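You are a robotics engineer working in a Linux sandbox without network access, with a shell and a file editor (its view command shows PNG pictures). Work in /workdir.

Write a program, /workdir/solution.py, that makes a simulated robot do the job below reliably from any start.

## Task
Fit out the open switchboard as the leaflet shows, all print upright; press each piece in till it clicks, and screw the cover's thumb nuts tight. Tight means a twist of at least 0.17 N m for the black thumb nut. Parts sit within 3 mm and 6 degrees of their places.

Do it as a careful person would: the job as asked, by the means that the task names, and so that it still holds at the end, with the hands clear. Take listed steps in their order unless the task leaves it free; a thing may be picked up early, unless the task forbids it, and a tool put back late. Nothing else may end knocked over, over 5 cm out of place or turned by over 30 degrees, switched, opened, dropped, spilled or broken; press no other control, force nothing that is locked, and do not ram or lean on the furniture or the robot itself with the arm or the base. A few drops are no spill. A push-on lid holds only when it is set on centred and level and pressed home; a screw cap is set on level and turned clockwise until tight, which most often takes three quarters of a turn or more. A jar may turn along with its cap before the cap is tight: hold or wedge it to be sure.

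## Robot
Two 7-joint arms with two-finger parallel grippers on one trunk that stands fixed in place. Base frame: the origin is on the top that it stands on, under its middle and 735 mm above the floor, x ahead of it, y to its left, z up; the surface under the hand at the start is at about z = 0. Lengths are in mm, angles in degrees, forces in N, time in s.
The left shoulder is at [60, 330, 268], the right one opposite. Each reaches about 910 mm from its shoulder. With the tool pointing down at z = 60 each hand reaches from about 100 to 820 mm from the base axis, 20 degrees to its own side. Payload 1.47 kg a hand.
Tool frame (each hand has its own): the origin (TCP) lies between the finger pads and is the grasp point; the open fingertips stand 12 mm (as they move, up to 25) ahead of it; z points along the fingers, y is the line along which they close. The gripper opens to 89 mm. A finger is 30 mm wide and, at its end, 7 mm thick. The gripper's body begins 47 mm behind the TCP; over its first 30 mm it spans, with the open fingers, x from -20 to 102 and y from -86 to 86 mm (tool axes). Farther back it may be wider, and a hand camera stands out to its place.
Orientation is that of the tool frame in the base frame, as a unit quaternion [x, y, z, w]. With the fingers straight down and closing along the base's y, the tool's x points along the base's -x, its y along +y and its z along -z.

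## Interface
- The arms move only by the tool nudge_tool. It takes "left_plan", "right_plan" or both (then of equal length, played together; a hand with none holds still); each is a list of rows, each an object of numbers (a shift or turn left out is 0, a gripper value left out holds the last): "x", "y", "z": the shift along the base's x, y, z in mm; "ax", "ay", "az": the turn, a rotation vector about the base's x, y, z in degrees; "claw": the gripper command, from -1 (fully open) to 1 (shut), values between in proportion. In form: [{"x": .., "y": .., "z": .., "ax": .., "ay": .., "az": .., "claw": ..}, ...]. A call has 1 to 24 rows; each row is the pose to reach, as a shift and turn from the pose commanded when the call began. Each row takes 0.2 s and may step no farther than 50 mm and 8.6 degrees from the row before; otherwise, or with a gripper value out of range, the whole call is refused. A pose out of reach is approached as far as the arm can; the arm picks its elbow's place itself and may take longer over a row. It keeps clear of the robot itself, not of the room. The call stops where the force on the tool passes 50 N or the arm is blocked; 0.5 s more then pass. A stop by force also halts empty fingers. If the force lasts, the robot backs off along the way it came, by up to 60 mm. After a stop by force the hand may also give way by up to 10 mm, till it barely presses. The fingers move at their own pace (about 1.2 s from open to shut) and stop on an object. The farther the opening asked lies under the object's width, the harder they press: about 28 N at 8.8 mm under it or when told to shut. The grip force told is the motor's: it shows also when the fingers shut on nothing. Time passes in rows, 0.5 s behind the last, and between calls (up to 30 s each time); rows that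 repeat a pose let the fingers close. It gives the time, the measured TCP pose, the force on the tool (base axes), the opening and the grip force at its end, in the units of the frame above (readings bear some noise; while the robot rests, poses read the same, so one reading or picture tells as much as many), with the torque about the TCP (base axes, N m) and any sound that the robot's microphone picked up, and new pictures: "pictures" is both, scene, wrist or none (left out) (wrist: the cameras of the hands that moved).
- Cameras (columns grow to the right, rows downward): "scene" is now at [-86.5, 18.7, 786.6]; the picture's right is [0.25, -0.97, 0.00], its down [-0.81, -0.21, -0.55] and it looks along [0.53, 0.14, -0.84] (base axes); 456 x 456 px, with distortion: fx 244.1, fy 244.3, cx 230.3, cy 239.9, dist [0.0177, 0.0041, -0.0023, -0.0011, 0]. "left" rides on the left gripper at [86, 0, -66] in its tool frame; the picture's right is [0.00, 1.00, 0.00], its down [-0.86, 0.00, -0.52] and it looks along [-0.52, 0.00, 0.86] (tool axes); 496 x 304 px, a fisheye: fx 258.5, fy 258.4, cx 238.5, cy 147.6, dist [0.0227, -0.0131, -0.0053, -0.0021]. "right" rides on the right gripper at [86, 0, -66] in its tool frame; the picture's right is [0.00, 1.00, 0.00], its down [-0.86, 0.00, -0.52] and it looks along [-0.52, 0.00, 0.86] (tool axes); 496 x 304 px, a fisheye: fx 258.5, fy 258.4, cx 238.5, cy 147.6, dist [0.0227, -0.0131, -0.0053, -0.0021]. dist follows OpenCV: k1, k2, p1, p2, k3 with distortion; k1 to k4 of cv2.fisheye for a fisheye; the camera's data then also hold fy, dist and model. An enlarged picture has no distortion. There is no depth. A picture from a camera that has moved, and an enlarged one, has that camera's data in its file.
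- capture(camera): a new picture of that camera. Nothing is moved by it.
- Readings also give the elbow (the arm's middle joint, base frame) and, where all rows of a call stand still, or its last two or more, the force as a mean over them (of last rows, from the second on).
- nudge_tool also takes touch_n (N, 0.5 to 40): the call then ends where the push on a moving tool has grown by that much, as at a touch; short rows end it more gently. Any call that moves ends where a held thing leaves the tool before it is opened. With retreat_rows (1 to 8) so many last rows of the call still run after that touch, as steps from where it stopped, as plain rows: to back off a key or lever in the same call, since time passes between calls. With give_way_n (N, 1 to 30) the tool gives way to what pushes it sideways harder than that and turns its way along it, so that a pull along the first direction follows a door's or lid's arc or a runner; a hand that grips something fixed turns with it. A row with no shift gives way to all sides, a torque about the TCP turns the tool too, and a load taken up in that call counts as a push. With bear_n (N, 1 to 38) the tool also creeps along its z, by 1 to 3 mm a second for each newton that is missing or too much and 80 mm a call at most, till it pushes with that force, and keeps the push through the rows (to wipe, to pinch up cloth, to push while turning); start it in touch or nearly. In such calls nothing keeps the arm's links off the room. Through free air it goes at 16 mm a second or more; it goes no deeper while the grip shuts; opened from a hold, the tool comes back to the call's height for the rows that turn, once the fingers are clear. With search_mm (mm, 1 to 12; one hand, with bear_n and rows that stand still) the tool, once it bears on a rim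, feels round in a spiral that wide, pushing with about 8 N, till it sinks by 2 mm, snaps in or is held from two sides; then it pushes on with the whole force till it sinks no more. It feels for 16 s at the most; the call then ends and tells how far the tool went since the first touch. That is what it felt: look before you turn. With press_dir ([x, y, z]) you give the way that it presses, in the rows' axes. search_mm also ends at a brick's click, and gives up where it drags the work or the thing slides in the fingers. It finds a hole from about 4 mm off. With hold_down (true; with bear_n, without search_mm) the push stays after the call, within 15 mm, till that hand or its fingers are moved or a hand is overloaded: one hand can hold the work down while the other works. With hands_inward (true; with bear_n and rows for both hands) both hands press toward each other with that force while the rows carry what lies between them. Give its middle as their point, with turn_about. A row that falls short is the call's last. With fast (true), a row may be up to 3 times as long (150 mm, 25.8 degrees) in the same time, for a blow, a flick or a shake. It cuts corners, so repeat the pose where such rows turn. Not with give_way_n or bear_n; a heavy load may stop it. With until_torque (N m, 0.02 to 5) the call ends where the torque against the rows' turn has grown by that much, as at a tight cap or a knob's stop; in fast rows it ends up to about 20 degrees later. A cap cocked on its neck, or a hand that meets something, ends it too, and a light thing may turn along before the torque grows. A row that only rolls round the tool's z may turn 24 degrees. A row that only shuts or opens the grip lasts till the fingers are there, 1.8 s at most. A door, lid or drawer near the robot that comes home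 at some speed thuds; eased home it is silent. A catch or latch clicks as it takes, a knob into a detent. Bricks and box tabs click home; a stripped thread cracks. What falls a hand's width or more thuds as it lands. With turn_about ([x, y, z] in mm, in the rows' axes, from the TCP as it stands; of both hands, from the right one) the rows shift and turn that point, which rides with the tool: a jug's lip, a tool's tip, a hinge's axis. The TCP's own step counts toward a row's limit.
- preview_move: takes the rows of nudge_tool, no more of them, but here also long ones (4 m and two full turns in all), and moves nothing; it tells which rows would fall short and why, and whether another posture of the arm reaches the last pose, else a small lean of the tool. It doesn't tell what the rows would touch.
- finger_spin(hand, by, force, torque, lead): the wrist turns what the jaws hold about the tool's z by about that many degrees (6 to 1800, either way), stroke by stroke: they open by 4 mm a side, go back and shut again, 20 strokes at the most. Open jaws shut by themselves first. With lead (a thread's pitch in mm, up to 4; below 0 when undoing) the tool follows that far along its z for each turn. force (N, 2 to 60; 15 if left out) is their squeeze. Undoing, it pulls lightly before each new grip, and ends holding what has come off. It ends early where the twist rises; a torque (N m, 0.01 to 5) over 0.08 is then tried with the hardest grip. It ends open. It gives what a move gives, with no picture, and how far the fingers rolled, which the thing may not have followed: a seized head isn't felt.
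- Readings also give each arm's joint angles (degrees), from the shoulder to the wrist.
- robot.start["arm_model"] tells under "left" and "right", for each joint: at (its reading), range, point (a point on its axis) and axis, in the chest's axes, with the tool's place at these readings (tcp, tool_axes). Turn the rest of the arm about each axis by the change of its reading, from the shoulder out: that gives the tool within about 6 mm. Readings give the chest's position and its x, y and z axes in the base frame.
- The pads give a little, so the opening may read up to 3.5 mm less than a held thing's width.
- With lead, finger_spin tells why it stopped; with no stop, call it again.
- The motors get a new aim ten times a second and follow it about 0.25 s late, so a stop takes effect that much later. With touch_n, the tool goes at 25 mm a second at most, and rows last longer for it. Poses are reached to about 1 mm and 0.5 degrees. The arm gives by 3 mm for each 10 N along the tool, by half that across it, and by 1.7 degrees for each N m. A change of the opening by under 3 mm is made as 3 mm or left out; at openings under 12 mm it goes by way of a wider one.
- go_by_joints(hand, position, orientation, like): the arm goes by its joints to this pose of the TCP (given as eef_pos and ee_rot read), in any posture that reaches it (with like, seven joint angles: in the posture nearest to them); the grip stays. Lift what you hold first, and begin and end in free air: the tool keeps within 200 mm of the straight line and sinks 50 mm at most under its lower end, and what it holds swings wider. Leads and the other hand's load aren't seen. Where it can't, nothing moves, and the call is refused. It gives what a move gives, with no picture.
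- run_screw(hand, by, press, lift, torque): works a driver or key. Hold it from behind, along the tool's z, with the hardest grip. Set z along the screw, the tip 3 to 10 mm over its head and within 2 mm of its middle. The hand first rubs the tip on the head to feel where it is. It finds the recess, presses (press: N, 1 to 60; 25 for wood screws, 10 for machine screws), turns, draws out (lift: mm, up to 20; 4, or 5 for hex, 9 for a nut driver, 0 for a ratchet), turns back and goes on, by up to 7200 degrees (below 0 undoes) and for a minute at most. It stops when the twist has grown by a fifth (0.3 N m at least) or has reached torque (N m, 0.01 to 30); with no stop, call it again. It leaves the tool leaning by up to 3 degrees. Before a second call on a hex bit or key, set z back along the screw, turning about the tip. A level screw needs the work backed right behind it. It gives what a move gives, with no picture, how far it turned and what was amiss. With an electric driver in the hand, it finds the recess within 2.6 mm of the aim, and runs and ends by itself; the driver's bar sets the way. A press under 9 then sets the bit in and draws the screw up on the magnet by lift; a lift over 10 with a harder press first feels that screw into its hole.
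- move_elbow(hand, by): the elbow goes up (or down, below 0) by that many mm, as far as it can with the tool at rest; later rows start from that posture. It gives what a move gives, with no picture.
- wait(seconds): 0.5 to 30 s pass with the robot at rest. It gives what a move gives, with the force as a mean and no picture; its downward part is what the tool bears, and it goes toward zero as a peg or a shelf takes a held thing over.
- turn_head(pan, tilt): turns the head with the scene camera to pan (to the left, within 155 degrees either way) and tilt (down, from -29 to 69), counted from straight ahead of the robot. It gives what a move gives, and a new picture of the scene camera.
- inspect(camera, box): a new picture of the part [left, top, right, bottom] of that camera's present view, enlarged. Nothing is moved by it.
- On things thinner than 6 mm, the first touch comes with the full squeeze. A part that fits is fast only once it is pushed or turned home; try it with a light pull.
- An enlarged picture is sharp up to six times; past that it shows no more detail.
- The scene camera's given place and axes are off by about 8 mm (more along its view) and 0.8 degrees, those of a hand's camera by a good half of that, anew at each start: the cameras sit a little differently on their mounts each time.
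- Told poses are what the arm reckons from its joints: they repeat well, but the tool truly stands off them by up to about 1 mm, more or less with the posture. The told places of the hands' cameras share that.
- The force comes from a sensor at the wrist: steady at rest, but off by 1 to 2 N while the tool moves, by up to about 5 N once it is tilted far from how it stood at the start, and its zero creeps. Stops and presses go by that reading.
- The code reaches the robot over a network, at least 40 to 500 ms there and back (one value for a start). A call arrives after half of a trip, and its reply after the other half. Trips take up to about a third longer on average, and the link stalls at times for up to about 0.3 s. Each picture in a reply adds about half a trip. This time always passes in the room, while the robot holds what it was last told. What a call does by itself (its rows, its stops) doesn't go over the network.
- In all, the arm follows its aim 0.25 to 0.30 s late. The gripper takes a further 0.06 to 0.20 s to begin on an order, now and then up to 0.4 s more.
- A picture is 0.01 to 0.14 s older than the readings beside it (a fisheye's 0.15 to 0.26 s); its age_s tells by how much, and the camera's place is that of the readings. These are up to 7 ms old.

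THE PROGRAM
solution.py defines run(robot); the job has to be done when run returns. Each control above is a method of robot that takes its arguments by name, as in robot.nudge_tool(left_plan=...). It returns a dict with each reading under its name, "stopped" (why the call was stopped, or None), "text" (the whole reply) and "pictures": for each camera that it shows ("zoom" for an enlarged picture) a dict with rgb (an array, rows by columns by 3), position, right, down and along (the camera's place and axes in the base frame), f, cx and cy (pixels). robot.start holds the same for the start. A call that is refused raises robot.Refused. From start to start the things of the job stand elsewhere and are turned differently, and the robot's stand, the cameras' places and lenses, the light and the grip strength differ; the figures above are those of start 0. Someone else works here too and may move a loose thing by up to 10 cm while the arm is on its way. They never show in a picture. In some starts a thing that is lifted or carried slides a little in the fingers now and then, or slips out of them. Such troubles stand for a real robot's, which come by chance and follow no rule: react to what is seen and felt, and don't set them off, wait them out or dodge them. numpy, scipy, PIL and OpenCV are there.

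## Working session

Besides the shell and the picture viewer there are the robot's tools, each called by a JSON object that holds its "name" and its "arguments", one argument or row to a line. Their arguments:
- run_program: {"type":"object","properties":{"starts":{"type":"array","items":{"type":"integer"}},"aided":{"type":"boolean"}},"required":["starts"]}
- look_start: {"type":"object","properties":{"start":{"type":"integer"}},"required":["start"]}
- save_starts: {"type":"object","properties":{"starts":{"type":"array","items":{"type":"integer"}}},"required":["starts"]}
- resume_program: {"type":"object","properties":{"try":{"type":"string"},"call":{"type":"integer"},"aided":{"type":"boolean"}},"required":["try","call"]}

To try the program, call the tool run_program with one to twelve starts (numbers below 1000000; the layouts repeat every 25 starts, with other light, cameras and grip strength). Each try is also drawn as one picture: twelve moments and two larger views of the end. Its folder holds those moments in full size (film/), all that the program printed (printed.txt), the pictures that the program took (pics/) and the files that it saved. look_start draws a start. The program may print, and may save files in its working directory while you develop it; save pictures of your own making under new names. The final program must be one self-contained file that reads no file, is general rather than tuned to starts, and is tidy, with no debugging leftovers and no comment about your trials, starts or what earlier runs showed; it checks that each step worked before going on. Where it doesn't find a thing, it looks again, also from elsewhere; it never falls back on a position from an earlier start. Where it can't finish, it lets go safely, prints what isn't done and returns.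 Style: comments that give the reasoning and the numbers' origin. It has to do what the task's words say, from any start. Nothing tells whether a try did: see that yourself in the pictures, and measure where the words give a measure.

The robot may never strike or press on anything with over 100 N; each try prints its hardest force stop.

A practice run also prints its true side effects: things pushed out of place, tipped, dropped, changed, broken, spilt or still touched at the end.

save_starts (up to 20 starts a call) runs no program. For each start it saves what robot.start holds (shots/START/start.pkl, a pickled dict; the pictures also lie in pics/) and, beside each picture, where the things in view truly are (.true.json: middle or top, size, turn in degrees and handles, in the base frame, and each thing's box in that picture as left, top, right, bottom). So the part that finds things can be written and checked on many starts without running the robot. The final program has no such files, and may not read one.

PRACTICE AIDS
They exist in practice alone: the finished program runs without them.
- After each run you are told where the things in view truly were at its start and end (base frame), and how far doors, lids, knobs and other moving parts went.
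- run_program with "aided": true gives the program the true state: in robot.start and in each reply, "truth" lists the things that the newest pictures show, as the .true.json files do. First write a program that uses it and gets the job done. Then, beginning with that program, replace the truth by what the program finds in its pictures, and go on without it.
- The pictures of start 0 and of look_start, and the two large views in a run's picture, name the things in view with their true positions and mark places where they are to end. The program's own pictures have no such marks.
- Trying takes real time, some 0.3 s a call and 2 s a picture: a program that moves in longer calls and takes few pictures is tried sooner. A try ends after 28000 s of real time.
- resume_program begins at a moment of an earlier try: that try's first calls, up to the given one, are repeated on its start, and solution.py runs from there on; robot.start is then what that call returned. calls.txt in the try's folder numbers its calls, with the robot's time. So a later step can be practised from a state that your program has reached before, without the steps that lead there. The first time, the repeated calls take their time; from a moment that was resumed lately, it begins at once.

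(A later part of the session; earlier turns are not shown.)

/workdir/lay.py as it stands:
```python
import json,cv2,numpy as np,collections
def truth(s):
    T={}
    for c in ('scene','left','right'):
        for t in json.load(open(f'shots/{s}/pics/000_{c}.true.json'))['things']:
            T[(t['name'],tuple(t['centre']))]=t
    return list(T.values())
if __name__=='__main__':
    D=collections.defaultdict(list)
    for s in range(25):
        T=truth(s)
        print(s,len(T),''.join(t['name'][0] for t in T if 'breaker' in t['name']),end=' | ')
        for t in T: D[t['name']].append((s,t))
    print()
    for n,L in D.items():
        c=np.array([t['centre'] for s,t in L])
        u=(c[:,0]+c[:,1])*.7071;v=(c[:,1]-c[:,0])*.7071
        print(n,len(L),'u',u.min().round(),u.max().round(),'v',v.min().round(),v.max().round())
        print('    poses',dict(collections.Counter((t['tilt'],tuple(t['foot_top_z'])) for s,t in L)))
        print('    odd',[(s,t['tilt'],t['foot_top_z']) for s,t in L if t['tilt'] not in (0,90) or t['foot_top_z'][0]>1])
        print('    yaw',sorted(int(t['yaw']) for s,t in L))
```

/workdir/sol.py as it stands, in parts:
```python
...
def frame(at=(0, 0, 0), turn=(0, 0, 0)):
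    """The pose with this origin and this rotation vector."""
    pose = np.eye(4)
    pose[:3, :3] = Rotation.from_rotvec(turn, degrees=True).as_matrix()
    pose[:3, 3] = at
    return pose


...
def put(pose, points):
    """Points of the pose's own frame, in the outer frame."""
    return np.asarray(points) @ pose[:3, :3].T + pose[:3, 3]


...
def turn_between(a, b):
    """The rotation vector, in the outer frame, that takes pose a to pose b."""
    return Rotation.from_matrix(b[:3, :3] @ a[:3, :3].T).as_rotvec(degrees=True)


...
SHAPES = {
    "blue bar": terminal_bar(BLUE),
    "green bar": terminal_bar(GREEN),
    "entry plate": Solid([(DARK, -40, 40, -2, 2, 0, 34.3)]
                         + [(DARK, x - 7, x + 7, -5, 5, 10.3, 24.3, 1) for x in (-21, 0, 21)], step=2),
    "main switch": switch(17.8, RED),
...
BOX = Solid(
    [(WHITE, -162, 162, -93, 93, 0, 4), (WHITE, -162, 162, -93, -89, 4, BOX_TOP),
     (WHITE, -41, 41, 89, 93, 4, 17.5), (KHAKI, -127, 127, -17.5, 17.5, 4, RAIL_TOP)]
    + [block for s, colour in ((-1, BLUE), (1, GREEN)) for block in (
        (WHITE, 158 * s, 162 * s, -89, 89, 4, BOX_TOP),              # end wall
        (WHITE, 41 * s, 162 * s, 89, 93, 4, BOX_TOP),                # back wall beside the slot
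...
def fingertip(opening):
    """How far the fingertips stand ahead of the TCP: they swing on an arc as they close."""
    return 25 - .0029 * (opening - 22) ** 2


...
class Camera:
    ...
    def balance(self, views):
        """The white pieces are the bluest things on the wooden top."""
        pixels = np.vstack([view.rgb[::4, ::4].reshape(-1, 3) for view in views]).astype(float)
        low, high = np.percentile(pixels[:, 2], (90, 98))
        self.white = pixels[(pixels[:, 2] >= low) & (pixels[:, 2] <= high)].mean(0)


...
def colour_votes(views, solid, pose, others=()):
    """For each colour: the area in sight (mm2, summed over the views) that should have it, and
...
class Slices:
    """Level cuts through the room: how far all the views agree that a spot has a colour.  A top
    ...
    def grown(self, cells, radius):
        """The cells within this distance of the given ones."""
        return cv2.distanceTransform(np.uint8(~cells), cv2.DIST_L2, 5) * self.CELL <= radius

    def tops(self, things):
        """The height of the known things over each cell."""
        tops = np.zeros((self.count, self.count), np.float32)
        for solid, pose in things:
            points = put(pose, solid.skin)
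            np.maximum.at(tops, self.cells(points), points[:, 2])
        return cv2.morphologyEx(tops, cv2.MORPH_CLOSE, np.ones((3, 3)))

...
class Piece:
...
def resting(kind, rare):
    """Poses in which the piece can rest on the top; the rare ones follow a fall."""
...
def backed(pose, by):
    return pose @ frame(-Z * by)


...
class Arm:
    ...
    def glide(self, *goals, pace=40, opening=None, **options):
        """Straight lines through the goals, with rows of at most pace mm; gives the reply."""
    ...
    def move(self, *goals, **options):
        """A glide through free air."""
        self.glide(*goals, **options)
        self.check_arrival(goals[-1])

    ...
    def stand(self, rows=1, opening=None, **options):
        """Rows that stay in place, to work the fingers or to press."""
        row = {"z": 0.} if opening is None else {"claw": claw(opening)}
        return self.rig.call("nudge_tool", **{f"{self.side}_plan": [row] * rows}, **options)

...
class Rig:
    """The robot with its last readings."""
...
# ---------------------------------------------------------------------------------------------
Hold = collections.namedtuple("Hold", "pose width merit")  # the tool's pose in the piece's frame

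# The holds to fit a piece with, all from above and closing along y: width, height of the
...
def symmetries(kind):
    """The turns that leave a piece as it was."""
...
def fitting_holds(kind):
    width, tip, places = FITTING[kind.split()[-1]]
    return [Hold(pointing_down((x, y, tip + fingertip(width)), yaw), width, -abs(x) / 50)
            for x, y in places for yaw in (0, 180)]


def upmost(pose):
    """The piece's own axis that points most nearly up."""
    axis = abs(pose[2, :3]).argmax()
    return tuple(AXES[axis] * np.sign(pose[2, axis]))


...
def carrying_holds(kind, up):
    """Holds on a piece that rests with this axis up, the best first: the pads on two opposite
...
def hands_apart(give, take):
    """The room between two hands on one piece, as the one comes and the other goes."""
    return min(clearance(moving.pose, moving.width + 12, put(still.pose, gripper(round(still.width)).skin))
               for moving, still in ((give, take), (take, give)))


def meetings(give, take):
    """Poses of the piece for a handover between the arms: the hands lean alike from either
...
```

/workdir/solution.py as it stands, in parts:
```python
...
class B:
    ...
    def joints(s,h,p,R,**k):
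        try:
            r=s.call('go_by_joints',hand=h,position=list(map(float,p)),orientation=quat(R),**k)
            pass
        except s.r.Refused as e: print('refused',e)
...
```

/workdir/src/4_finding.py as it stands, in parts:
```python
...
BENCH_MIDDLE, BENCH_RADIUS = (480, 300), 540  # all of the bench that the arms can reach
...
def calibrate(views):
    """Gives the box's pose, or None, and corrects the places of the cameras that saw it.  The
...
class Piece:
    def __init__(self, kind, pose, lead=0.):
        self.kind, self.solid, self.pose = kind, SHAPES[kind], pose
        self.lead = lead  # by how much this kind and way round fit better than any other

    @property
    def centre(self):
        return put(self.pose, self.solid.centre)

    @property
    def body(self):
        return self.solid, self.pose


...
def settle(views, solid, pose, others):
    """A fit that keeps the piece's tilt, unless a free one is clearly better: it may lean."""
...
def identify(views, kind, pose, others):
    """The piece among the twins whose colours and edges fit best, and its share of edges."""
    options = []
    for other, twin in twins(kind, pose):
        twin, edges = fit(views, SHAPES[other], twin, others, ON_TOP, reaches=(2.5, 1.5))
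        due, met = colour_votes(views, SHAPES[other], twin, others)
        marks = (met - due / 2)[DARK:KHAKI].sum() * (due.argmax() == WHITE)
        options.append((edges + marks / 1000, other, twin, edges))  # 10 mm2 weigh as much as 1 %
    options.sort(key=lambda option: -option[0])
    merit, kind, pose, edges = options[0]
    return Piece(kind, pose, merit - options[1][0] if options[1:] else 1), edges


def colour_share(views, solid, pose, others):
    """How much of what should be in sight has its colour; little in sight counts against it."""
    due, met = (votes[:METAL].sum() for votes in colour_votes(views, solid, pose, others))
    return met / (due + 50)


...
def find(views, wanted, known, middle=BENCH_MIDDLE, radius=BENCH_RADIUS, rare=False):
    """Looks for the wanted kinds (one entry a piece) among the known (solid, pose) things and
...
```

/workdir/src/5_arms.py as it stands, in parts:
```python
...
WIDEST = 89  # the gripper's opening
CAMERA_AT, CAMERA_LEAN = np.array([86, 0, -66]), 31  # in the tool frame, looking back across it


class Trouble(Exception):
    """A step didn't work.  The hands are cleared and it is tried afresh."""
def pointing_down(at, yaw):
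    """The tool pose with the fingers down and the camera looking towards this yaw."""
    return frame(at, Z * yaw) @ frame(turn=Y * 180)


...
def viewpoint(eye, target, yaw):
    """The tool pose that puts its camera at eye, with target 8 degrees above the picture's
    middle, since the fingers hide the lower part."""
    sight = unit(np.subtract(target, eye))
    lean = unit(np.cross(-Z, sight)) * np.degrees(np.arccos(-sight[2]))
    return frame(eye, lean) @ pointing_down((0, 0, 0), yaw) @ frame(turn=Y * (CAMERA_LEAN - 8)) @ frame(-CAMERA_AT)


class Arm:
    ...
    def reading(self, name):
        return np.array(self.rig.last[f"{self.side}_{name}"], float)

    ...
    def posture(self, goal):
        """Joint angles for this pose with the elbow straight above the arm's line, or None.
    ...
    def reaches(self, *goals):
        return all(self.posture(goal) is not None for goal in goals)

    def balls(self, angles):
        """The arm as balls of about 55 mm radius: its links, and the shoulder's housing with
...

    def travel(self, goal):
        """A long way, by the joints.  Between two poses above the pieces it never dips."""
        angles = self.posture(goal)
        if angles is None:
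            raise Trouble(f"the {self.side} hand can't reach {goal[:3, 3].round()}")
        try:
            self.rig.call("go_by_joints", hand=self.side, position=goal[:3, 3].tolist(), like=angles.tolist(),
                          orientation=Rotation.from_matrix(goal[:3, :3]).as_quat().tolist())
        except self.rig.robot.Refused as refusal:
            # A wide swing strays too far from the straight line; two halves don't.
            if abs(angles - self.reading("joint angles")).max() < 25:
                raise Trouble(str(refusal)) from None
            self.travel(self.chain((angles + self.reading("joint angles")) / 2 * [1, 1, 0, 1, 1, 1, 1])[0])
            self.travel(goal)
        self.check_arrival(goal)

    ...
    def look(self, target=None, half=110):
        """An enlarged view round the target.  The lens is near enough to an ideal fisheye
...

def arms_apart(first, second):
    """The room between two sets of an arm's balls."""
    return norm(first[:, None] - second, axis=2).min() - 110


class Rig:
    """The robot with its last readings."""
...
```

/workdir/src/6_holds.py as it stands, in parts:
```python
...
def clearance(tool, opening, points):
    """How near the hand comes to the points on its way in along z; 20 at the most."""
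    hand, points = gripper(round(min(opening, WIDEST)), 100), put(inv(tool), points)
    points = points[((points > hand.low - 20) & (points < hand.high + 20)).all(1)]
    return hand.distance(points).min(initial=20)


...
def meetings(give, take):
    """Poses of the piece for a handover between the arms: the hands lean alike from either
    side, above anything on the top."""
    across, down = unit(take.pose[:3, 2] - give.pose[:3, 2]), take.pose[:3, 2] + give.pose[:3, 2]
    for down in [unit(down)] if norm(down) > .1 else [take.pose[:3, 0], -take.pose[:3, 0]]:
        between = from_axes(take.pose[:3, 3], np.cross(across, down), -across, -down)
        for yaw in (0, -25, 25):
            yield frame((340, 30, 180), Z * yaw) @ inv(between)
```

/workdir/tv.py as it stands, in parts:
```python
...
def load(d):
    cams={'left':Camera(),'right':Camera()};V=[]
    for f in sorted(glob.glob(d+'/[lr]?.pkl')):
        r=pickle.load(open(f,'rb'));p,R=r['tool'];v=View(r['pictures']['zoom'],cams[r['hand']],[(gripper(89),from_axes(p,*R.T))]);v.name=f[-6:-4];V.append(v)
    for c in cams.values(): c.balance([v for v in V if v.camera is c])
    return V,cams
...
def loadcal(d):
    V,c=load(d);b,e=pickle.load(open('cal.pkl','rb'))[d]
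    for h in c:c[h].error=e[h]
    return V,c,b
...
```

```bash
cd /workdir && python3 - <<'E'
s=open('src/6_holds.py').read()
s=s.replace("""        for yaw in (0, -25, 25):
            yield frame((340, 30, 180), Z * yaw) @ inv(between)
""","""        for at, yaw in itertools.product(((400, 60, 180), (350, 30, 200), (450, 80, 200)), (0, -20, 20)):
            yield frame(at, Z * yaw) @ inv(between)
""")
open('src/6_holds.py','w').write(s)
s=open('src/4_finding.py').read()
s=s.replace("marks = (met - due / 2)[DARK:KHAKI].sum() * (due.argmax() == WHITE)\n        options.append((edges + marks / 1000, other, twin, edges))  # 10 mm2 weigh as much as 1 %",
"marks = np.delete(met - due / 2, [SHAPES[other].paint[0], METAL]).sum()  # levers and labels\n        options.append((edges + marks / 500, other, twin, edges))  # 5 mm2 weigh as much as 1 %")
open('src/4_finding.py','w').write(s)
s=open('src/5_arms.py').read()
s=s.replace('''    def travel(self, goal):
        """A long way, by the joints.  Between two poses above the pieces it never dips."""
        angles = self.posture(goal)
        if angles is None:
            raise Trouble(f"the {self.side} hand can't reach {goal[:3, 3].round()}")
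''','''    def make_room(self, way):
        """Parks this arm if it is near the other one's way, which is given as balls."""
        def room(angles):
            return min(norm(self.balls(angles)[:, None] - way, axis=2).min() - 110, 70)

        parks = [frame(self.points[0] * [1, 1, 0], Z * bearing) @ pointing_down((out, 0, 330), 180)
                 for bearing, out in PARKS[self.side]]
        park = max(parks, key=lambda pose: room(self.posture(pose)))
        if room(self.posture(park)) > room(self.reading("joint angles")) + 5:
            self.travel(park, alone=False)

    def travel(self, goal, alone=True):
        """A long way, by the joints.  Between two poses above the pieces it never dips."""
        angles = self.posture(goal)
        if angles is None:
            raise Trouble(f"the {self.side} hand can't reach {goal[:3, 3].round()}")
        if alone:
            other, = (arm for arm in self.rig.arms if arm is not self)
            other.make_room(np.vstack([self.balls(a) for a in np.linspace(self.reading("joint angles"), angles, 4)]))
''')
s=s.replace('''[1, 1, 0, 1, 1, 1, 1])[0])
            self.travel(goal)''','''[1, 1, 0, 1, 1, 1, 1])[0], False)
            self.travel(goal, False)''')
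s=s.replace('''def arms_apart(first, second):
    """The room between two sets of an arm's balls."""
    return norm(first[:, None] - second, axis=2).min() - 110


''','')
s=s.replace('''looking back across it
''','''looking back across it
PARKS = {"left": [(15, 520), (35, 520), (-30, 520)], "right": [(0, 310)]}  # from the shoulder
''')
open('src/5_arms.py','w').write(s)
E
cat > src/7_bench.py <<'E'
# ---------------------------------------------------------------------------------------------
# What is where on the bench.
# ---------------------------------------------------------------------------------------------
def on_rail(slot, z=5.5):
    """The rail has 14 slots of 18 mm, numbered from the left as in the leaflet."""
    return 18 * (slot - 7.5), 0, z


# The leaflet's steps 2 to 9: each piece and its seat in the box's frame.
STEPS = [("blue bar", (-85, 64.4, 25.3)), ("green bar", (85, 64.4, 25.3)),
         ("entry plate", (0, 91, 17.5)),
         ("main switch", on_rail(1.5)), ("leakage switch", on_rail(3.5)), ("surge base", on_rail(5.5)),
         ("cartridge", (-44.75, 0, 27.5)), ("cartridge", (-27.25, 0, 27.5)),
         *((f"{colour} breaker", on_rail(slot))
           for slot, colour in enumerate(("green", "green", "blue", "yellow", "blue", "yellow"), 7)),
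         ("cover", (0, 0, BOX_TOP)),
         *(("nut", (*stud, BOX_TOP + 3)) for stud in STUDS),
         ("blank", on_rail(13, BOX_TOP - 5)), ("blank", on_rail(14, BOX_TOP - 5))]

# Views that cover the bench at least twice over, from differing sides: eye, target and yaw, in
# a frame along the bench, which runs at 45 degrees past the left shoulder.
ALONG_BENCH = frame(turn=Z * 45)
SURVEY = {
    "left": [((830, -50, 420), (930, -110), -45), ((830, -80, 440), (640, -100), -110),
             ((760, -230, 450), (760, -230), -190), ((640, 30, 440), (620, -120), -200),
             ((620, -100, 450), (620, -100), 135), ((560, -260, 450), (560, -230), 135),
             ((370, -270, 450), (350, -220), 135), ((400, -110, 450), (380, -30), 135)],
    "right": [((180, -290, 440), (200, -220), 0), ((190, -130, 440), (230, -10), 0),
              ((370, -160, 400), (620, -100), 30), ((450, -250, 430), (620, -100), -30)],
}
SURE = .08  # the lead from which a piece's kind and way round count as settled


class Bench:
    def __init__(self, rig):
        self.rig, self.box, self.fitted, self.loose = rig, None, [], []
        self.slices = self.strange = None

    def things(self, near, *but):
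        """The known (solid, pose) things that may be in the way of a hand at this point."""
        things = [(BOX, self.box)] + [piece.body for piece in self.fitted + self.loose if piece not in but]
        return [(solid, pose) for solid, pose in things
                if norm((put(pose, solid.centre) - near)[:2]) < solid.radius + 170]

    def points(self, near, *but):
        return np.vstack([np.zeros((0, 3))] + [put(pose, solid.skin) for solid, pose in self.things(near, *but)])

    def missing(self):
        known = self.fitted + self.loose + [arm.piece for arm in self.rig.arms if arm.piece]
        return list((collections.Counter(kind for kind, _ in STEPS)
                     - collections.Counter(piece.kind for piece in known)).elements())

    def survey(self):
        views = []
        for arm in self.rig.arms:
            own = []
            for eye, target, yaw in SURVEY[arm.side]:
                arm.travel(viewpoint(put(ALONG_BENCH, eye), put(ALONG_BENCH, (*target, 0)), yaw))
                own.append(arm.look(half=150))
            if arm.camera.white is None:
                arm.camera.balance(own)
            views += own
        if self.box is None:
            self.find_box(views)
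        self.check(views)
        self.search(views, BENCH_MIDDLE, BENCH_RADIUS)
        self.map_out(views)

    def find_box(self, views):
        """Nearer views of the box are added till both cameras are calibrated on it."""
        box = calibrate(views)
        if box is None:
            raise Trouble("the switchboard isn't in sight")
        views = list(views)
        for arm in reversed(self.rig.arms):
            for pose in itertools.islice(self.viewpoints(arm, box[:3, 3], 330, 20), 3):
                arm.travel(pose)
                views.append(arm.look(box[:3, 3], half=150))
        self.box = calibrate(views)
        if self.box is None or not all(arm.camera.calibrated for arm in self.rig.arms):
            self.box = None
            raise Trouble("the views of the switchboard don't agree")

    def viewpoints(self, arm, target, distance, lean, bearings=(180, 300, 60, 240, 0, 120)):
        """Poses in reach that look down at the target from these sides, leaning more if need be."""
        for lean, bearing in itertools.product((lean, lean + 20), bearings):
            eye = put(frame(target, Z * bearing) @ frame(turn=Y * lean), Z * distance)
            for yaw in (180, 120, 240):
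                pose = viewpoint(eye, target, bearing + yaw)
                if arm.reaches(pose) and (self.strange is None or clearance(pose, WIDEST, self.strange) > 5):
                    yield pose
                    break

    def check(self, views):
        """Fits the loose pieces to new views, and forgets those that aren't there."""
        for piece in list(self.loose):
            others = self.things(piece.centre, piece)
            if colour_votes(views, *piece.body, others)[0][:METAL].sum() < piece.solid.radius ** 2 / 2:
                continue  # too little of it is in sight
            pose, edges = settle(views, *piece.body, others)
            if edges > .4 and colour_share(views, piece.solid, pose, others) > .5:
                piece.pose = pose
            else:
                self.loose.remove(piece)

    def search(self, views, middle, radius, rare=False):
        """The cover comes first: it is large, and its parts look like other white pieces."""
        for first in (True, False):
            wanted = [kind for kind in self.missing() if (kind == "cover") == first]
            if wanted:
                known = [(BOX, self.box)] + [piece.body for piece in self.fitted + self.loose]
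                self.loose += find(views, wanted, known, middle, radius, rare)

    def map_out(self, views):
        """Whatever is large and neither bare top nor known may be a leaflet, which leans back by
        half its height.  So such parts get points that rise at that slope from their border."""
        self.slices = slices = Slices(views, BENCH_MIDDLE, BENCH_RADIUS)
        self.top = slices.bare | slices.grown(
            slices.tops([(BOX, self.box)] + [piece.body for piece in self.fitted + self.loose]) > 0, 20)
        large = slices.grown(~slices.grown(self.top, 40), 40)
        depth = cv2.distanceTransform(np.uint8(large), cv2.DIST_L2, 5)[::3, ::3] * slices.CELL
        rows, columns = np.nonzero((depth > 0) & (depth < 130))
        self.strange = np.c_[slices.corner + 3 * slices.CELL * np.c_[columns, rows], 20 + 2 * depth[rows, columns]]

    def look_from(self, poses, target, half=110):
        views = []
        for arm, pose in poses:
            arm.travel(pose)
            views.append(arm.look(target, half))
        return views

    def make_sure(self, piece):
        """Labels and windows show only from the piece's own ends, so it is looked at from there."""
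        ends = [piece.pose[:2, axis] * side for axis in ((1, 2) if piece.kind == "surge base" else (2, 1))
                for side in (1, -1) if abs(piece.pose[2, axis]) < .5]
        views = []
        for x, y in ends:
            if piece.lead > SURE:
                break
            bearing = np.degrees(np.arctan2(y, x))
            poses = ((arm, pose) for arm in reversed(self.rig.arms)
                     for pose in self.viewpoints(arm, piece.centre, 250, 40, (bearing, bearing - 35, bearing + 35))
                     if pose[2, 3] > 125)
            views += self.look_from(itertools.islice(poses, 1), piece.centre, 70)
            seen, edges = identify(views, piece.kind, piece.pose, self.things(piece.centre, piece))
            if edges > .45:
                piece.become(seen)
E
python3 - <<'E'
s=open('/workdir/src/4_finding.py').read()
s=s.replace('''    @property
    def centre(self):
        return put(self.pose, self.solid.centre)
''','''    def become(self, other):
        vars(self).update(vars(other))

    @property
    def centre(self):
        return put(self.pose, self.solid.centre)
''')
open('/workdir/src/4_finding.py','w').write(s)
E
grep -n "half\|inspect" runs/012_start7/solution.py | head; python3 - <<'E'
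import pickle
r=pickle.load(open('/workdir/runs/012_start7/l0.pkl','rb'));print(r.keys());p=r['pictures']['zoom'];print({k:v for k,v in p.items() if k!='rgb'},p['rgb'].shape);print(r['text'])
E
```

```text
64:        try: r=s.r.inspect(camera=h,box=box)
82:    r=b.r.inspect(camera=h,box=[128,0,348,220]); r['tool']=b.pose(h); r['hand']=h; pickle.dump(r,open(name+'.pkl','wb'))
dict_keys(['stopped', 'text', '1.88 times; it has an f, cx and cy of its own', 'pictures', 'tool', 'hand'])
{'position': array([621.9, 552.4, 422.1]), 'right': array([0.678 , 0.6976, 0.2318]), 'down': array([ 0.6428, -0.7155,  0.2735]), 'along': array([ 0.3567, -0.0364, -0.9335]), 'f': 485.7, 'cx': 249.0, 'cy': 340.2, 'age_s': 0.188} (496, 496, 3)
1.88 times; it has an f, cx and cy of its own
```

```bash
cd /workdir && sed -i 's/own.append(arm.look(half=150))/own.append(arm.look())/; s/views.append(arm.look(box\[:3, 3\], half=150))/views.append(arm.look(box[:3, 3], half=130))/' src/7_bench.py && cat > src/8_job.py <<'E'
# ---------------------------------------------------------------------------------------------
# Choosing how to get a piece into the left hand.
# ---------------------------------------------------------------------------------------------
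ABOVE_ALL = 110  # the tallest pieces stand 80 high; fingers and loads travel above this
Grasp = collections.namedtuple("Grasp", "score arm piece hold opening")


def hover(tool, opening):
    """The pose, back along the tool's z, from which it comes down on a piece."""
    tip = put(tool, Z * fingertip(opening))[2]
    return backed(tool, max(ABOVE_ALL - tip, 50) / -tool[2, 2])


def raised(solid, pose, height=ABOVE_ALL - 10):
    """The shift that lifts the thing's lowest point to this height."""
    return frame(Z * max(height - put(pose, solid.skin)[:, 2].min(), 0))


def upright_holds(piece):
    """The fitting holds, in the piece's frame as it is now, for each way round that is as good."""
    holds = [hold._replace(pose=turn @ hold.pose, turn=turn)
             for turn in symmetries(piece.kind) for hold in fitting_holds(piece.kind)]
    return sorted(holds, key=lambda hold: -hold.merit)


class Planner:
    def __init__(self, bench):
        self.bench, self.rig, self.failed = bench, bench.rig, []

    def rate(self, arm, piece, hold, points):
        """The grasp with this hold, or None if the arm can't reach it or the hand has no room."""
        tool = piece.pose @ hold.pose
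        if not arm.reaches(tool, hover(tool, hold.width), raised(*piece.body) @ tool):
            return None
        shut = clearance(tool, hold.width, points)
        if shut < 1:
            return None
        # A wide opening forgives more; a narrow one fits between neighbours.
        room, opening = max((min(clearance(tool, opening, points), (opening - hold.width) / 2), opening)
                            for opening in (min(hold.width + gap, WIDEST) for gap in (7, 14)))
        if room < 1:
            return None
        score = hold.merit + min(room, 5) / 5 - (clearance(tool, opening, self.bench.strange) < 3) \
            - sum(norm(tool[:3, 3] - other[:3, 3]) < 12 and norm(turn_between(tool, other)) < 15
                  for other in self.failed)
        return Grasp(score, arm, piece, hold, opening)

    def best(self, arm, piece, holds, suits, but=()):
        """The best grasp among the holds that suit what is to follow, or None."""
        best, points = None, self.bench.points(piece.centre, piece, *but)
        for hold in holds:
            if best and best.score > hold.merit + .8:
                break  # the holds come best first, and room adds 1 at the most
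            grasp = self.rate(arm, piece, hold, points)
            if grasp and (not best or grasp.score > best.score) and suits(hold):
                best = grasp
        return best

    def seats(self, kind, seat, hold):
        """Whether the left arm can bring this hold to the seat."""
        tool = seat @ inv(hold.turn) @ hold.pose
        return self.rig.left.reaches(tool, raised(SHAPES[kind], seat) @ tool)

    def handover(self, piece, give, seat):
        """The left hand's hold and the piece's pose for taking it from the right one, or None."""
        left, right = self.rig.arms
        takes = [(hands_apart(give, take), take) for take in upright_holds(piece)
                 if take.pose[:3, 2] @ give.pose[:3, 2] < .5 and self.seats(piece.kind, seat, take)]
        for room, take in sorted(takes, key=lambda option: -min(option[0], 6) / 6 - option[1].merit):
            for pose in meetings(give, take) if room > 2 else ():
                if all(arm.reaches(pose @ hold.pose, backed(pose @ hold.pose, 90))
                       for arm, hold in ((left, take), (right, give))):
                    return take, pose
        return None

    def to_fit(self, piece, seat, but=()):
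        """A grasp by the left hand to fit the piece with, else one by the right to hand it over."""
        left, right = self.rig.arms
        upright = [hold for hold in upright_holds(piece) if (piece.pose @ hold.pose)[2, 2] < -.8]
        if upright:
            return self.best(left, piece, upright, lambda hold: self.seats(piece.kind, seat, hold), but)
        return self.best(right, piece, carrying_holds(piece.kind, upmost(piece.pose)),
                         lambda hold: self.handover(piece, hold, seat), but)

    def to_carry(self, piece, but=()):
        holds = carrying_holds(piece.kind, upmost(piece.pose))
        grasps = [self.best(arm, piece, holds, lambda hold: True, but) for arm in self.rig.arms]
        return max(filter(None, grasps), key=lambda grasp: grasp.score, default=None)

    def free_place(self, arm, piece, hold, seat=None, away_from=None):
        """A pose on the open top where the arm can set the piece down as it rested before, and
        from where it can be fitted at the seat."""
        bench, slices = self.bench, self.bench.slices
        taken = slices.tops([(BOX, bench.box)] + [other.body for other in bench.loose if other is not piece]) > 0
        room = cv2.distanceTransform(np.uint8(bench.top & ~taken), cv2.DIST_L2, 5)[::10, ::10] * slices.CELL
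        rows, columns = np.nonzero(room > piece.solid.radius + 10)
        spots = np.c_[slices.corner + 10 * slices.CELL * np.c_[columns, rows], np.zeros(len(rows))]
        # Both arms reach the ground straight ahead of the robot best.
        merit = np.minimum(room[rows, columns], 90) - norm(spots - (380, 40, 0), axis=1) / 5
        rest = max(resting(piece.kind, True), key=lambda pose: pose[2, :3] @ piece.up)
        for spot in spots[np.argsort(-merit)[:60]]:
            if away_from is not None and norm((spot - away_from)[:2]) < 130:
                continue
            for yaw in range(0, 360, 60):
                there = Piece(piece.kind, frame(spot, Z * yaw) @ frame(-put(rest, piece.solid.centre) * [1, 1, 0]) @ rest)
                down = self.rate(arm, there, hold, bench.points(spot, piece))
                if down and down.score > hold.merit + .6:
                    again = seat is None or self.to_fit(there, seat, [piece])
                    if again is True or again and again.score > .6:
                        return there.pose
        return None


# ---------------------------------------------------------------------------------------------
# The work.
# ---------------------------------------------------------------------------------------------
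TOUCH = 8  # the readings wander by 2 N while the tool moves
IN_HAND = 4, .5, 4, 1, 5, 1  # the pads centre a piece and square it to their faces


class Job:
    def __init__(self, robot):
        self.rig = Rig(robot)
        self.bench = Bench(self.rig)
        self.planner = Planner(self.bench)

    def pick(self, grasp):
        """Takes the piece, unless a look from above shows that things have changed."""
        _, arm, piece, hold, opening = grasp
        planned = piece.pose @ hold.pose
        arm.travel(hover(planned, opening))
        arm.stand(opening=opening)
        view = arm.look(piece.centre)
        self.bench.check([view])
        if piece not in self.bench.loose:
            return
        tool = piece.pose @ hold.pose
        if norm(tool[:3, 3] - planned[:3, 3]) > 6 or norm(turn_between(tool, planned)) > 8:
            return
        self.planner.failed.append(tool)
        arm.move(hover(tool, opening), tool, touch_n=TOUCH)
        self.grip(arm, piece, hold)
        self.bench.loose.remove(piece)
        piece.up = piece.pose[2, :3]
        arm.move(raised(*piece.body) @ tool)
        self.planner.failed.pop()

    def grip(self, arm, piece, hold):
        arm.stand(opening=0)
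        if not -4.5 < arm.reading("opening") - hold.width < 2:
            raise Trouble(f"the fingers stopped at {arm.reading('opening')} on the {piece.kind}")
        arm.piece, arm.hold = piece, hold

    def let_go(self, arm, back):
        arm.piece = None
        arm.stand(opening=arm.hold.width + 9)
        arm.move(backed(arm.pose, back))

    def hand_over(self, seat):
        left, right = self.rig.arms
        piece = right.piece
        take, pose = self.planner.handover(piece, right.hold, seat)
        right.travel(pose @ right.hold.pose)
        left.travel(backed(pose @ take.pose, 90), alone=False)
        left.stand(opening=take.width + 12)
        pose, edges = fit([left.look(put(pose, piece.solid.centre), 70)], piece.solid, right.pose @ inv(right.hold.pose),
                          loose=(3, 2, 3, 1, 4, 1), axes=right.pose)
        tool = pose @ take.pose
        left.move(backed(tool, 60), tool, touch_n=TOUCH)
        self.grip(left, piece, take)
        self.let_go(right, 90)

    def put_down(self, arm, pose):
        piece, tool = arm.piece, pose @ arm.hold.pose
        arm.travel(raised(piece.solid, pose) @ tool)
        arm.glide(frame(-Z * 3) @ tool, touch_n=3)
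        piece.pose = arm.pose @ inv(arm.hold.pose)
        self.bench.loose.append(piece)
        self.let_go(arm, norm(hover(tool, 0)[:3, 3] - tool[:3, 3]))

    def fetch(self, kind, seat):
        """Ends with a piece of this kind in the left hand, held as it is fitted."""
        bench, planner, (left, right) = self.bench, self.planner, self.rig.arms
        for _ in range(8):
            pieces = [piece for piece in bench.loose if piece.kind == kind]
            if not pieces:
                bench.survey()
                continue
            for piece in pieces:
                bench.make_sure(piece)
            grasps = [planner.to_fit(piece, seat) for piece in pieces if piece.kind == kind]
            if any(grasps):
                self.pick(max(filter(None, grasps), key=lambda grasp: grasp.score))
                if right.piece:
                    self.hand_over(seat)
                if left.piece:
                    return
                continue
            grasps = [planner.to_carry(piece) for piece in pieces]
            if any(grasps):
                grasp = max(filter(None, grasps), key=lambda grasp: grasp.score)
                grasp.piece.up = grasp.piece.pose[2, :3]
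                place = planner.free_place(grasp.arm, grasp.piece, grasp.hold, seat)
                self.pick(grasp)
                if grasp.arm.piece:
                    self.put_down(grasp.arm, place)
        raise Trouble(f"no way to take the {kind}")

    def insert(self, seat):
        arm, bench = self.rig.left, self.bench
        piece = arm.piece
        hold = inv(arm.hold.turn) @ arm.hold.pose
        arm.travel(raised(piece.solid, seat) @ seat @ hold)
        view = arm.look(put(seat, Z * 50), 130)
        held, edges = fit([view], piece.solid, arm.pose @ inv(hold), loose=IN_HAND, axes=arm.pose)
        box, box_edges = fit([view], BOX, bench.box, [(piece.solid, held)] + [p.body for p in bench.fitted],
                             loose=(1.5, 1.5, .4, .05, .05, .2), reaches=(2.5, 1.5))
        seat = box @ inv(bench.box) @ seat
        tool = seat @ inv(held) @ arm.pose
        aside = frame(seat[:3, 0] * 3 * piece.kind.endswith(("switch", "breaker", "base")))
        entry = frame(Z * ENTRY[piece.kind.split()[-1]])
        arm.move(raised(piece.solid, seat) @ aside @ tool, entry @ aside @ tool, entry @ tool, touch_n=TOUCH)
        arm.look(put(seat, Z * 20), 80)
        arm.glide(frame(-Z * 2) @ tool, touch_n=5)
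        arm.stand(10, bear_n=15)
        arm.stand(10, bear_n=33)
        piece.pose = seat
        bench.fitted.append(piece)
        self.let_go(arm, 70)
        view = arm.look(put(seat, Z * 20), 80)
        fit([view], piece.solid, seat, bench.things(piece.centre, piece), loose=(3, 3, 3, 3, 3, 3))


ENTRY = {"bar": 12, "plate": 40, "switch": 12, "base": 12, "breaker": 12, "cartridge": 40, "cover": 35, "nut": 16, "blank": 38}


def run(robot):
    job = Job(robot)
    job.bench.survey()
    for kind, at in STEPS:
        seat = job.bench.box @ frame(at)
        job.fetch(kind, seat)
        job.insert(seat)
E
python3 - <<'E'
s=open('/workdir/src/6_holds.py').read()
s=s.replace('''Hold = collections.namedtuple("Hold", "pose width merit")  # the tool's pose in the piece's frame
''','''# pose is the tool's in the piece's frame; turn is the symmetry that makes it a fitting hold.
Hold = collections.namedtuple("Hold", "pose width merit turn", defaults=[None])
''')
open('/workdir/src/6_holds.py','w').write(s)
E
cat > dbg.py <<'E'


# ================= development hooks (not part of the final program) =================
import pickle, time, os, sys, traceback
np.set_printoptions(precision=1, suppress=True, linewidth=220)
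class Dev:
    n = 0; views = 0; t0 = time.time(); quiet = 0; box = None
def say(*a): print(f'[{Dev.n}]', *a, flush=True)
class Tap:
    def __init__(s, robot): s.r = robot; s.start = robot.start; s.Refused = robot.Refused
    def __getattr__(s, name):
        if name.startswith('_'): raise AttributeError(name)
        def call(**k):
            try: r = getattr(s.r, name)(**k)
            except s.r.Refused as e: say(name, 'REFUSED', e); raise
            Dev.n += 1
            if name == 'inspect': return r
            h = k.get('hand') or ('left' if 'left_plan' in k else 'right')
            opt = {a: b for a, b in k.items() if a not in ('left_plan', 'right_plan', 'hand', 'position', 'orientation', 'like')}
            rows = k.get(h + '_plan')
            if rows and 'claw' in rows[0]: opt['open'] = round((1 - rows[0]['claw']) * 44.5, 1)
            extra = {a: b for a, b in r.items() if not a.startswith(('left_', 'right_', 'chest', 'head', 'time_s', 'text', 'pictures', 'stopped', 'truth'))}
            p = np.array(r[h + '_eef_pos'])
            say(f"  t{r['time_s']:.0f}", name[:6], h[0], opt or '', p, '' if Dev.box is None else put(inv(Dev.box), p), 'F', r[h + '_ft_force'], 'o', r[h + '_opening'], 'g', r[h + '_grasp_force'], r['stopped'] or '', extra or '')
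            return r
        return call
    def __reduce__(s): return (type(None), ())
_look = Arm.look
def look(self, *a, **k):
    v = _look(self, *a, **k); v.name = f'{Dev.n:04d}'
    pickle.dump(dict(jpg=cv2.imencode('.png', v.rgb)[1], told=v.told, f=v.f, centre=v.centre, side=self.side, error=self.camera.error, white=self.camera.white,
                     hands=[(float(a.reading('opening')), a.pose) for a in self.rig.arms]), open(f'v{v.name}.pkl', 'wb'))
    return v
Arm.look = look
_fit = fit
def fit(views, solid, pose, others=(), **k): raise NotImplementedError
def fit(views, solid, pose, *a, **k):
    out, share = _fit(views, solid, pose, *a, **k)
    caller = sys._getframe(1).f_code.co_name
    if caller not in ('calibrate', 'settle', 'identify', '<listcomp>', '<genexpr>'):
        name = next((n for n, s in SHAPES.items() if s is solid), 'box'); d = inv(pose) @ out
        say('   fit', caller, name, f'{share:.2f}', 'shift', put(d, solid.centre) - solid.centre, 'turn', turn_between(np.eye(4), d))
        pickle.dump((name, out), open(f'f{views[-1].name}_{name[:3]}.pkl', 'wb'))
    return out, share
_settle = settle
def settle(views, solid, pose, others):
    out, share = _settle(views, solid, pose, others)
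    if sys._getframe(1).f_code.co_name == 'check':
        name = next(n for n, s in SHAPES.items() if s is solid)
        say('   check', name, f'{share:.2f} col {colour_share(views, solid, out, others):.2f}', put(out, solid.centre) - put(pose, solid.centre), turn_between(pose, out))
    return out, share
def _wrap(cls, name, before=None, after=None):
    f = getattr(cls, name)
    def g(self, *a, **k):
        if before: before(self, *a, **k)
        t = time.process_time(); r = f(self, *a, **k)
        if after: after(self, r, time.process_time() - t, *a, **k)
        return r
    setattr(cls, name, g)
def _pieces(b, r, t, *a, **k):
    Dev.box = b.box
    say(f'search {t:.0f}s missing', b.missing(), '; '.join(f'{p.kind} {p.centre.round()} {np.array(upmost(p.pose)).astype(int)} {p.lead:.2f}' for p in b.loose))
_wrap(Bench, 'search', after=_pieces)
_wrap(Bench, 'find_box', after=lambda b, r, t, *a: say('box', b.box[:3, 3], turn_between(np.eye(4), b.box), [(x.camera.error[:3, 3], turn_between(np.eye(4), x.camera.error) * 10) for x in b.rig.arms]))
_wrap(Bench, 'make_sure', after=lambda b, r, t, p: say('sure', p.kind, f'{p.lead:.2f}'))
_wrap(Job, 'pick', before=lambda j, g: say('PICK', g.piece.kind, g.arm.side, g.piece.centre, f'score {g.score:.2f} merit {g.hold.merit:.2f} w', g.hold.width, 'o', g.opening, 'z', (g.piece.pose @ g.hold.pose)[:3, 2] * 10))
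_wrap(Job, 'hand_over', before=lambda j, *a: say('HANDOVER'))
_wrap(Job, 'put_down', before=lambda j, a, p: say('PUTDOWN', p[:3, 3]))
_wrap(Job, 'insert', before=lambda j, *a, **k: (say('INSERT', j.rig.left.piece.kind), keep(j)))
_wrap(Job, 'fetch', before=lambda j, k, s: (say('FETCH', k, f'real {time.time() - Dev.t0:.0f} cpu {time.process_time():.0f}'), keep(j)))
def keep(job):
    b = job.bench; P = lambda p: p and (p.kind, p.pose, p.lead, getattr(p, 'up', None))
    state = dict(n=Dev.n, start={k: v for k, v in job.rig.robot.start.items() if k in ('arm_model', 'chest position', 'chest axes', 'pictures')}, box=b.box, fitted=[P(p) for p in b.fitted], loose=[P(p) for p in b.loose],
                 cams=[vars(a.camera) for a in job.rig.arms], held=[(P(a.piece), a.hold and tuple(a.hold)) for a in job.rig.arms], top=np.packbits(b.top), strange=b.strange.astype(np.float32))
    pickle.dump(state, open(f's{Dev.n:04d}.pkl', 'wb'))
def restore(robot, path):
    state = pickle.load(open(path, 'rb')); last = robot.start
    robot.start = state['start']; job = Job(robot); job.rig.last = last; b = job.bench
    def P(t):
        if t: p = Piece(*t[:3]); p.up = t[3]; return p
    Dev.n = state['n']; Dev.box = b.box = state['box']; b.fitted = [P(t) for t in state['fitted']]; b.loose = [P(t) for t in state['loose']]
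    for a, c, (p, h) in zip(job.rig.arms, state['cams'], state['held']):
        vars(a.camera).update(c); a.piece = P(p); a.hold = h and Hold(*h)
    b.slices = Slices([], BENCH_MIDDLE, BENCH_RADIUS); n = b.slices.count
    b.top = np.unpackbits(state['top'])[:n * n].reshape(n, n) > 0; b.strange = state['strange'].astype(float)
    return job
E
cat > x1.py <<'E'
def run(robot):
    robot = Tap(robot)
    job = Job(robot)
    try:
        job.bench.survey()
        for kind, at in STEPS[:4]:
            seat = job.bench.box @ frame(at)
            job.fetch(kind, seat)
            job.insert(seat)
    except Exception: traceback.print_exc(file=sys.stdout); print(job.rig.last['text'])
E
cat > build.sh <<'E'
#!/bin/bash
cd /workdir; python3 - <<'P'
import glob
open('sol.py','w').write('\n\n'.join(open(f).read() for f in sorted(glob.glob('src/[0-9]*.py'))))
P
if [ "$1" = go ]; then cp sol.py solution.py; elif [ -n "$1" ]; then cat sol.py dbg.py "$@" > solution.py; fi
E
./build.sh x1.py; cat > t14.py <<'E'
from tv import *
class R: pass
for s in map(int,sys.argv[1:]):
    rb=R(); rb.start=pickle.load(open(f'shots/{s}/start.pkl','rb'))
    job=Job(rb); b=job.bench; pl=job.planner
    V,c,b.box=loadcal(f'runs/012_start{s}' if s<12 else 'runs/011_start19')
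    b.loose=[Piece(k,p) for k,p in pickle.load(open(f'v/found{s}.pkl','rb'))]
    b.map_out(V)
    print('==',s,len(b.strange),[len(list(b.viewpoints(a,b.box[:3,3],330,20))) for a in job.rig.arms])
    for kind,at in STEPS:
        t=time.time();seat=b.box@frame(at)
        ps=[p for p in b.loose if p.kind==kind]
        gs=[pl.to_fit(p,seat) for p in ps];tag='fit'
        if not any(gs): gs=[pl.to_carry(p) for p in ps];tag='carry'
        if any(gs):
            g=max(filter(None,gs),key=lambda g:g.score);p=g.piece
            if tag=='carry':
                p.up=p.pose[2,:3];f=pl.free_place(g.arm,p,g.hold,seat);tag+=str(None if f is None else f[:3,3].round())
            if tag!='fit' or g.score<.9 or time.time()-t>2: print(f'{kind:15}',tag,g.arm.side,p.centre.round(),f'score {g.score:.2f} merit {g.hold.merit:.2f} w',g.hold.width,g.opening,round(time.time()-t,1))
        else: p=ps[0];print(kind,'NONE',p.centre.round(),round(time.time()-t,1))
        b.loose.remove(p);p.pose=seat;b.fitted.append(p)
E
python3 t14.py 0 1 2 3 7
```

```text
== 0 9577 [12, 5]
green bar       fit right [542. 215.   6.] score 0.28 merit -0.29 w 64.0 71.0 0.2
cartridge       fit right [654. 145.   7.] score 0.43 merit -0.57 w 38.8 52.8 0.6
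green breaker   fit left [456.  19.  37.] score 0.83 merit -0.17 w 44.8 58.8 0.0
green breaker   carry[360.   0.   0.] right [292. 224.  37.] score 2.00 merit 1.00 w 17.6 31.6 0.6
blue breaker    fit left [491.  51.  37.] score 0.83 merit -0.17 w 44.8 58.8 0.0
yellow breaker  fit left [397. 116.  37.] score 0.83 merit -0.17 w 44.8 58.8 0.0
blue breaker    carry[380.  40.   0.] left [379. 240.  38.] score 1.66 merit 1.00 w 44.8 51.8 0.8
yellow breaker  carry[380.  40.   0.] right [312. 314.  37.] score 1.90 merit 1.00 w 80.0 89 0.6
cover           fit left [738. 577.  11.] score -0.24 merit -1.24 w 7 21 0.0
nut             carry[380.  40.   0.] left [820. 368.   9.] score 1.03 merit 0.03 w 25.0 39.0 2.0
blank           carry[392.  40.   8.] left [714. 389.   9.] score 1.05 merit 0.05 w 44.8 58.8 1.6
== 1 9564 [12, 5]
blue bar        carry[ 280. -109.    6.] left [698. 231.   6.] score 1.35 merit 0.35 w 64.0 78.0 0.3
green breaker   fit left [448.   9.  37.] score 0.83 merit -0.17 w 44.8 58.8 0.0
green breaker   carry[360.  20.   0.] right [261. 227.  37.] score 2.00 merit 1.00 w 17.6 31.6 0.1
blue breaker    fit left [436. 152.  37.] score 0.83 merit -0.17 w 44.8 58.8 0.0
yellow breaker  fit left [328. 239.  37.] score 0.83 merit -0.17 w 44.8 58.8 0.0
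blue breaker    fit left [496. 164.  37.] score 0.40 merit -0.17 w 44.8 58.8 0.0
yellow breaker  fit left [375. 140.  37.] score 0.83 merit -0.17 w 44.8 58.8 0.0
cover           fit left [758. 566.  11.] score -0.24 merit -1.24 w 7 21 0.0
nut             fit left [697. 439.   8.] score 0.62 merit 0.00 w 25 32 0.1
blank           carry[392.  40.   8.] left [644. 286.   9.] score 2.00 merit 1.00 w 23.0 37.0 1.3
== 2 9523 [12, 5]
blue bar        carry[371.  35.   6.] left [625. 242.   6.] score 1.35 merit 0.35 w 64.0 78.0 0.4
entry plate     fit left [731. 241.  17.] score 0.00 merit 0.00 w 4 18 0.1
green breaker   fit left [458.  45.  37.] score 0.83 merit -0.17 w 44.8 58.8 0.0
green breaker   carry[380.  40.   0.] right [256. 223.  37.] score 2.00 merit 1.00 w 17.6 31.6 0.1
blue breaker    fit left [479.  79.  37.] score 0.83 merit -0.17 w 44.8 58.8 0.0
yellow breaker  fit left [340. 170.  37.] score 0.83 merit -0.17 w 44.8 58.8 0.0
blue breaker    fit left [416. 166.  37.] score 0.83 merit -0.17 w 44.8 58.8 0.0
yellow breaker  carry[380.  40.   0.] right [260. 302.  37.] score 2.00 merit 1.00 w 17.6 31.6 0.1
cover           fit left [771. 569.  11.] score -0.24 merit -1.24 w 7 21 0.0
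blank           carry[392.  40.   8.] left [627. 154.   9.] score 2.00 merit 1.00 w 23.0 37.0 1.3
== 3 9625 [12, 5]
blue bar        carry[271. -25.   6.] left [634. 294.   6.] score 0.52 merit -0.18 w 64.0 71.0 0.5
green bar       carry[289. -15.   6.] left [545. 244.   5.] score 0.95 merit 0.25 w 64.0 71.0 0.5
green breaker   fit left [429.  22.  37.] score 0.83 merit -0.17 w 44.8 58.8 0.0
green breaker   carry[360.  20.   0.] right [267. 226.  37.] score 2.00 merit 1.00 w 17.6 31.6 0.1
blue breaker    fit left [462.  63.  37.] score 0.83 merit -0.17 w 44.8 58.8 0.0
yellow breaker  fit left [391. 149.  37.] score 0.83 merit -0.17 w 44.8 58.8 0.0
blue breaker    carry[380.  40.   0.] left [427. 194.  37.] score 1.90 merit 1.00 w 80.0 89 0.1
yellow breaker  fit left [513.  79.  37.] score 0.83 merit -0.17 w 44.8 58.8 0.0
cover           fit left [742. 615.  11.] score -0.24 merit -1.24 w 7 21 0.0
nut             fit left [665. 476.   8.] score 0.32 merit 0.00 w 25 32 0.1
blank           carry[380.  40.   0.] right [ 19. 140.  11.] score 2.00 merit 1.00 w 17.0 31.0 0.5
== 7 9692 [12, 5]
blue bar        carry[220. 111.   6.] left [686. 225.   6.] score 1.35 merit 0.35 w 64.0 78.0 0.5
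green bar       carry[220. 111.   6.] left [595. 147.   5.] score 1.35 merit 0.35 w 64.0 78.0 0.5
entry plate     fit left [622. 425.  21.] score 0.70 merit 0.00 w 4 11 0.0/workdir/sol.py:1233: RuntimeWarning: divide by zero encountered in scalar divide
  return backed(tool, max(ABOVE_ALL - tip, 50) / -tool[2, 2])
/workdir/sol.py:794: RuntimeWarning: invalid value encountered in multiply
  return pose @ frame(-Z * by)
numpy/linalg/_linalg.py:2431: RuntimeWarning: invalid value encountered in det
  r = _umath_linalg.det(a, signature=signature)
Traceback (most recent call last):
  File "/workdir/t14.py", line 18, in <module>
    p.up=p.pose[2,:3];f=pl.free_place(g.arm,p,g.hold,seat);tag+=str(None if f is None else f[:3,3].round())
                        ~~~~~~~~~~~~~^^^^^^^^^^^^^^^^^^^^^
  File "/workdir/sol.py", line 1328, in free_place
    down = self.rate(arm, there, hold, bench.points(spot, piece))
  File "/workdir/sol.py", line 1255, in rate
    if not arm.reaches(tool, hover(tool, hold.width), raised(*piece.body) @ tool):
           ~~~~~~~~~~~^^^^^^^^^^^^^^^^^^^^^^^^^^^^^^^^^^^^^^^^^^^^^^^^^^^^^^^^^^^
  File "/workdir/sol.py", line 864, in reaches
    return all(self.posture(goal) is not None for goal in goals)
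  File "/workdir/sol.py", line 864, in <genexpr>
    return all(self.posture(goal) is not None for goal in goals)
               ~~~~~~~~~~~~^^^^^^
  File "/workdir/sol.py", line 845, in posture
    turn = turn_between(pose, goal)
  File "/workdir/sol.py", line 48, in turn_between
    return Rotation.from_matrix(b[:3, :3] @ a[:3, :3].T).as_rotvec(degrees=True)
           ~~~~~~~~~~~~~~~~~~~~^^^^^^^^^^^^^^^^^^^^^^^^^
  File "scipy/spatial/transform/_rotation.pyx", line 1159, in scipy.spatial.transform._rotation.Rotation.from_matrix
numpy.linalg.LinAlgError: SVD did not converge
```

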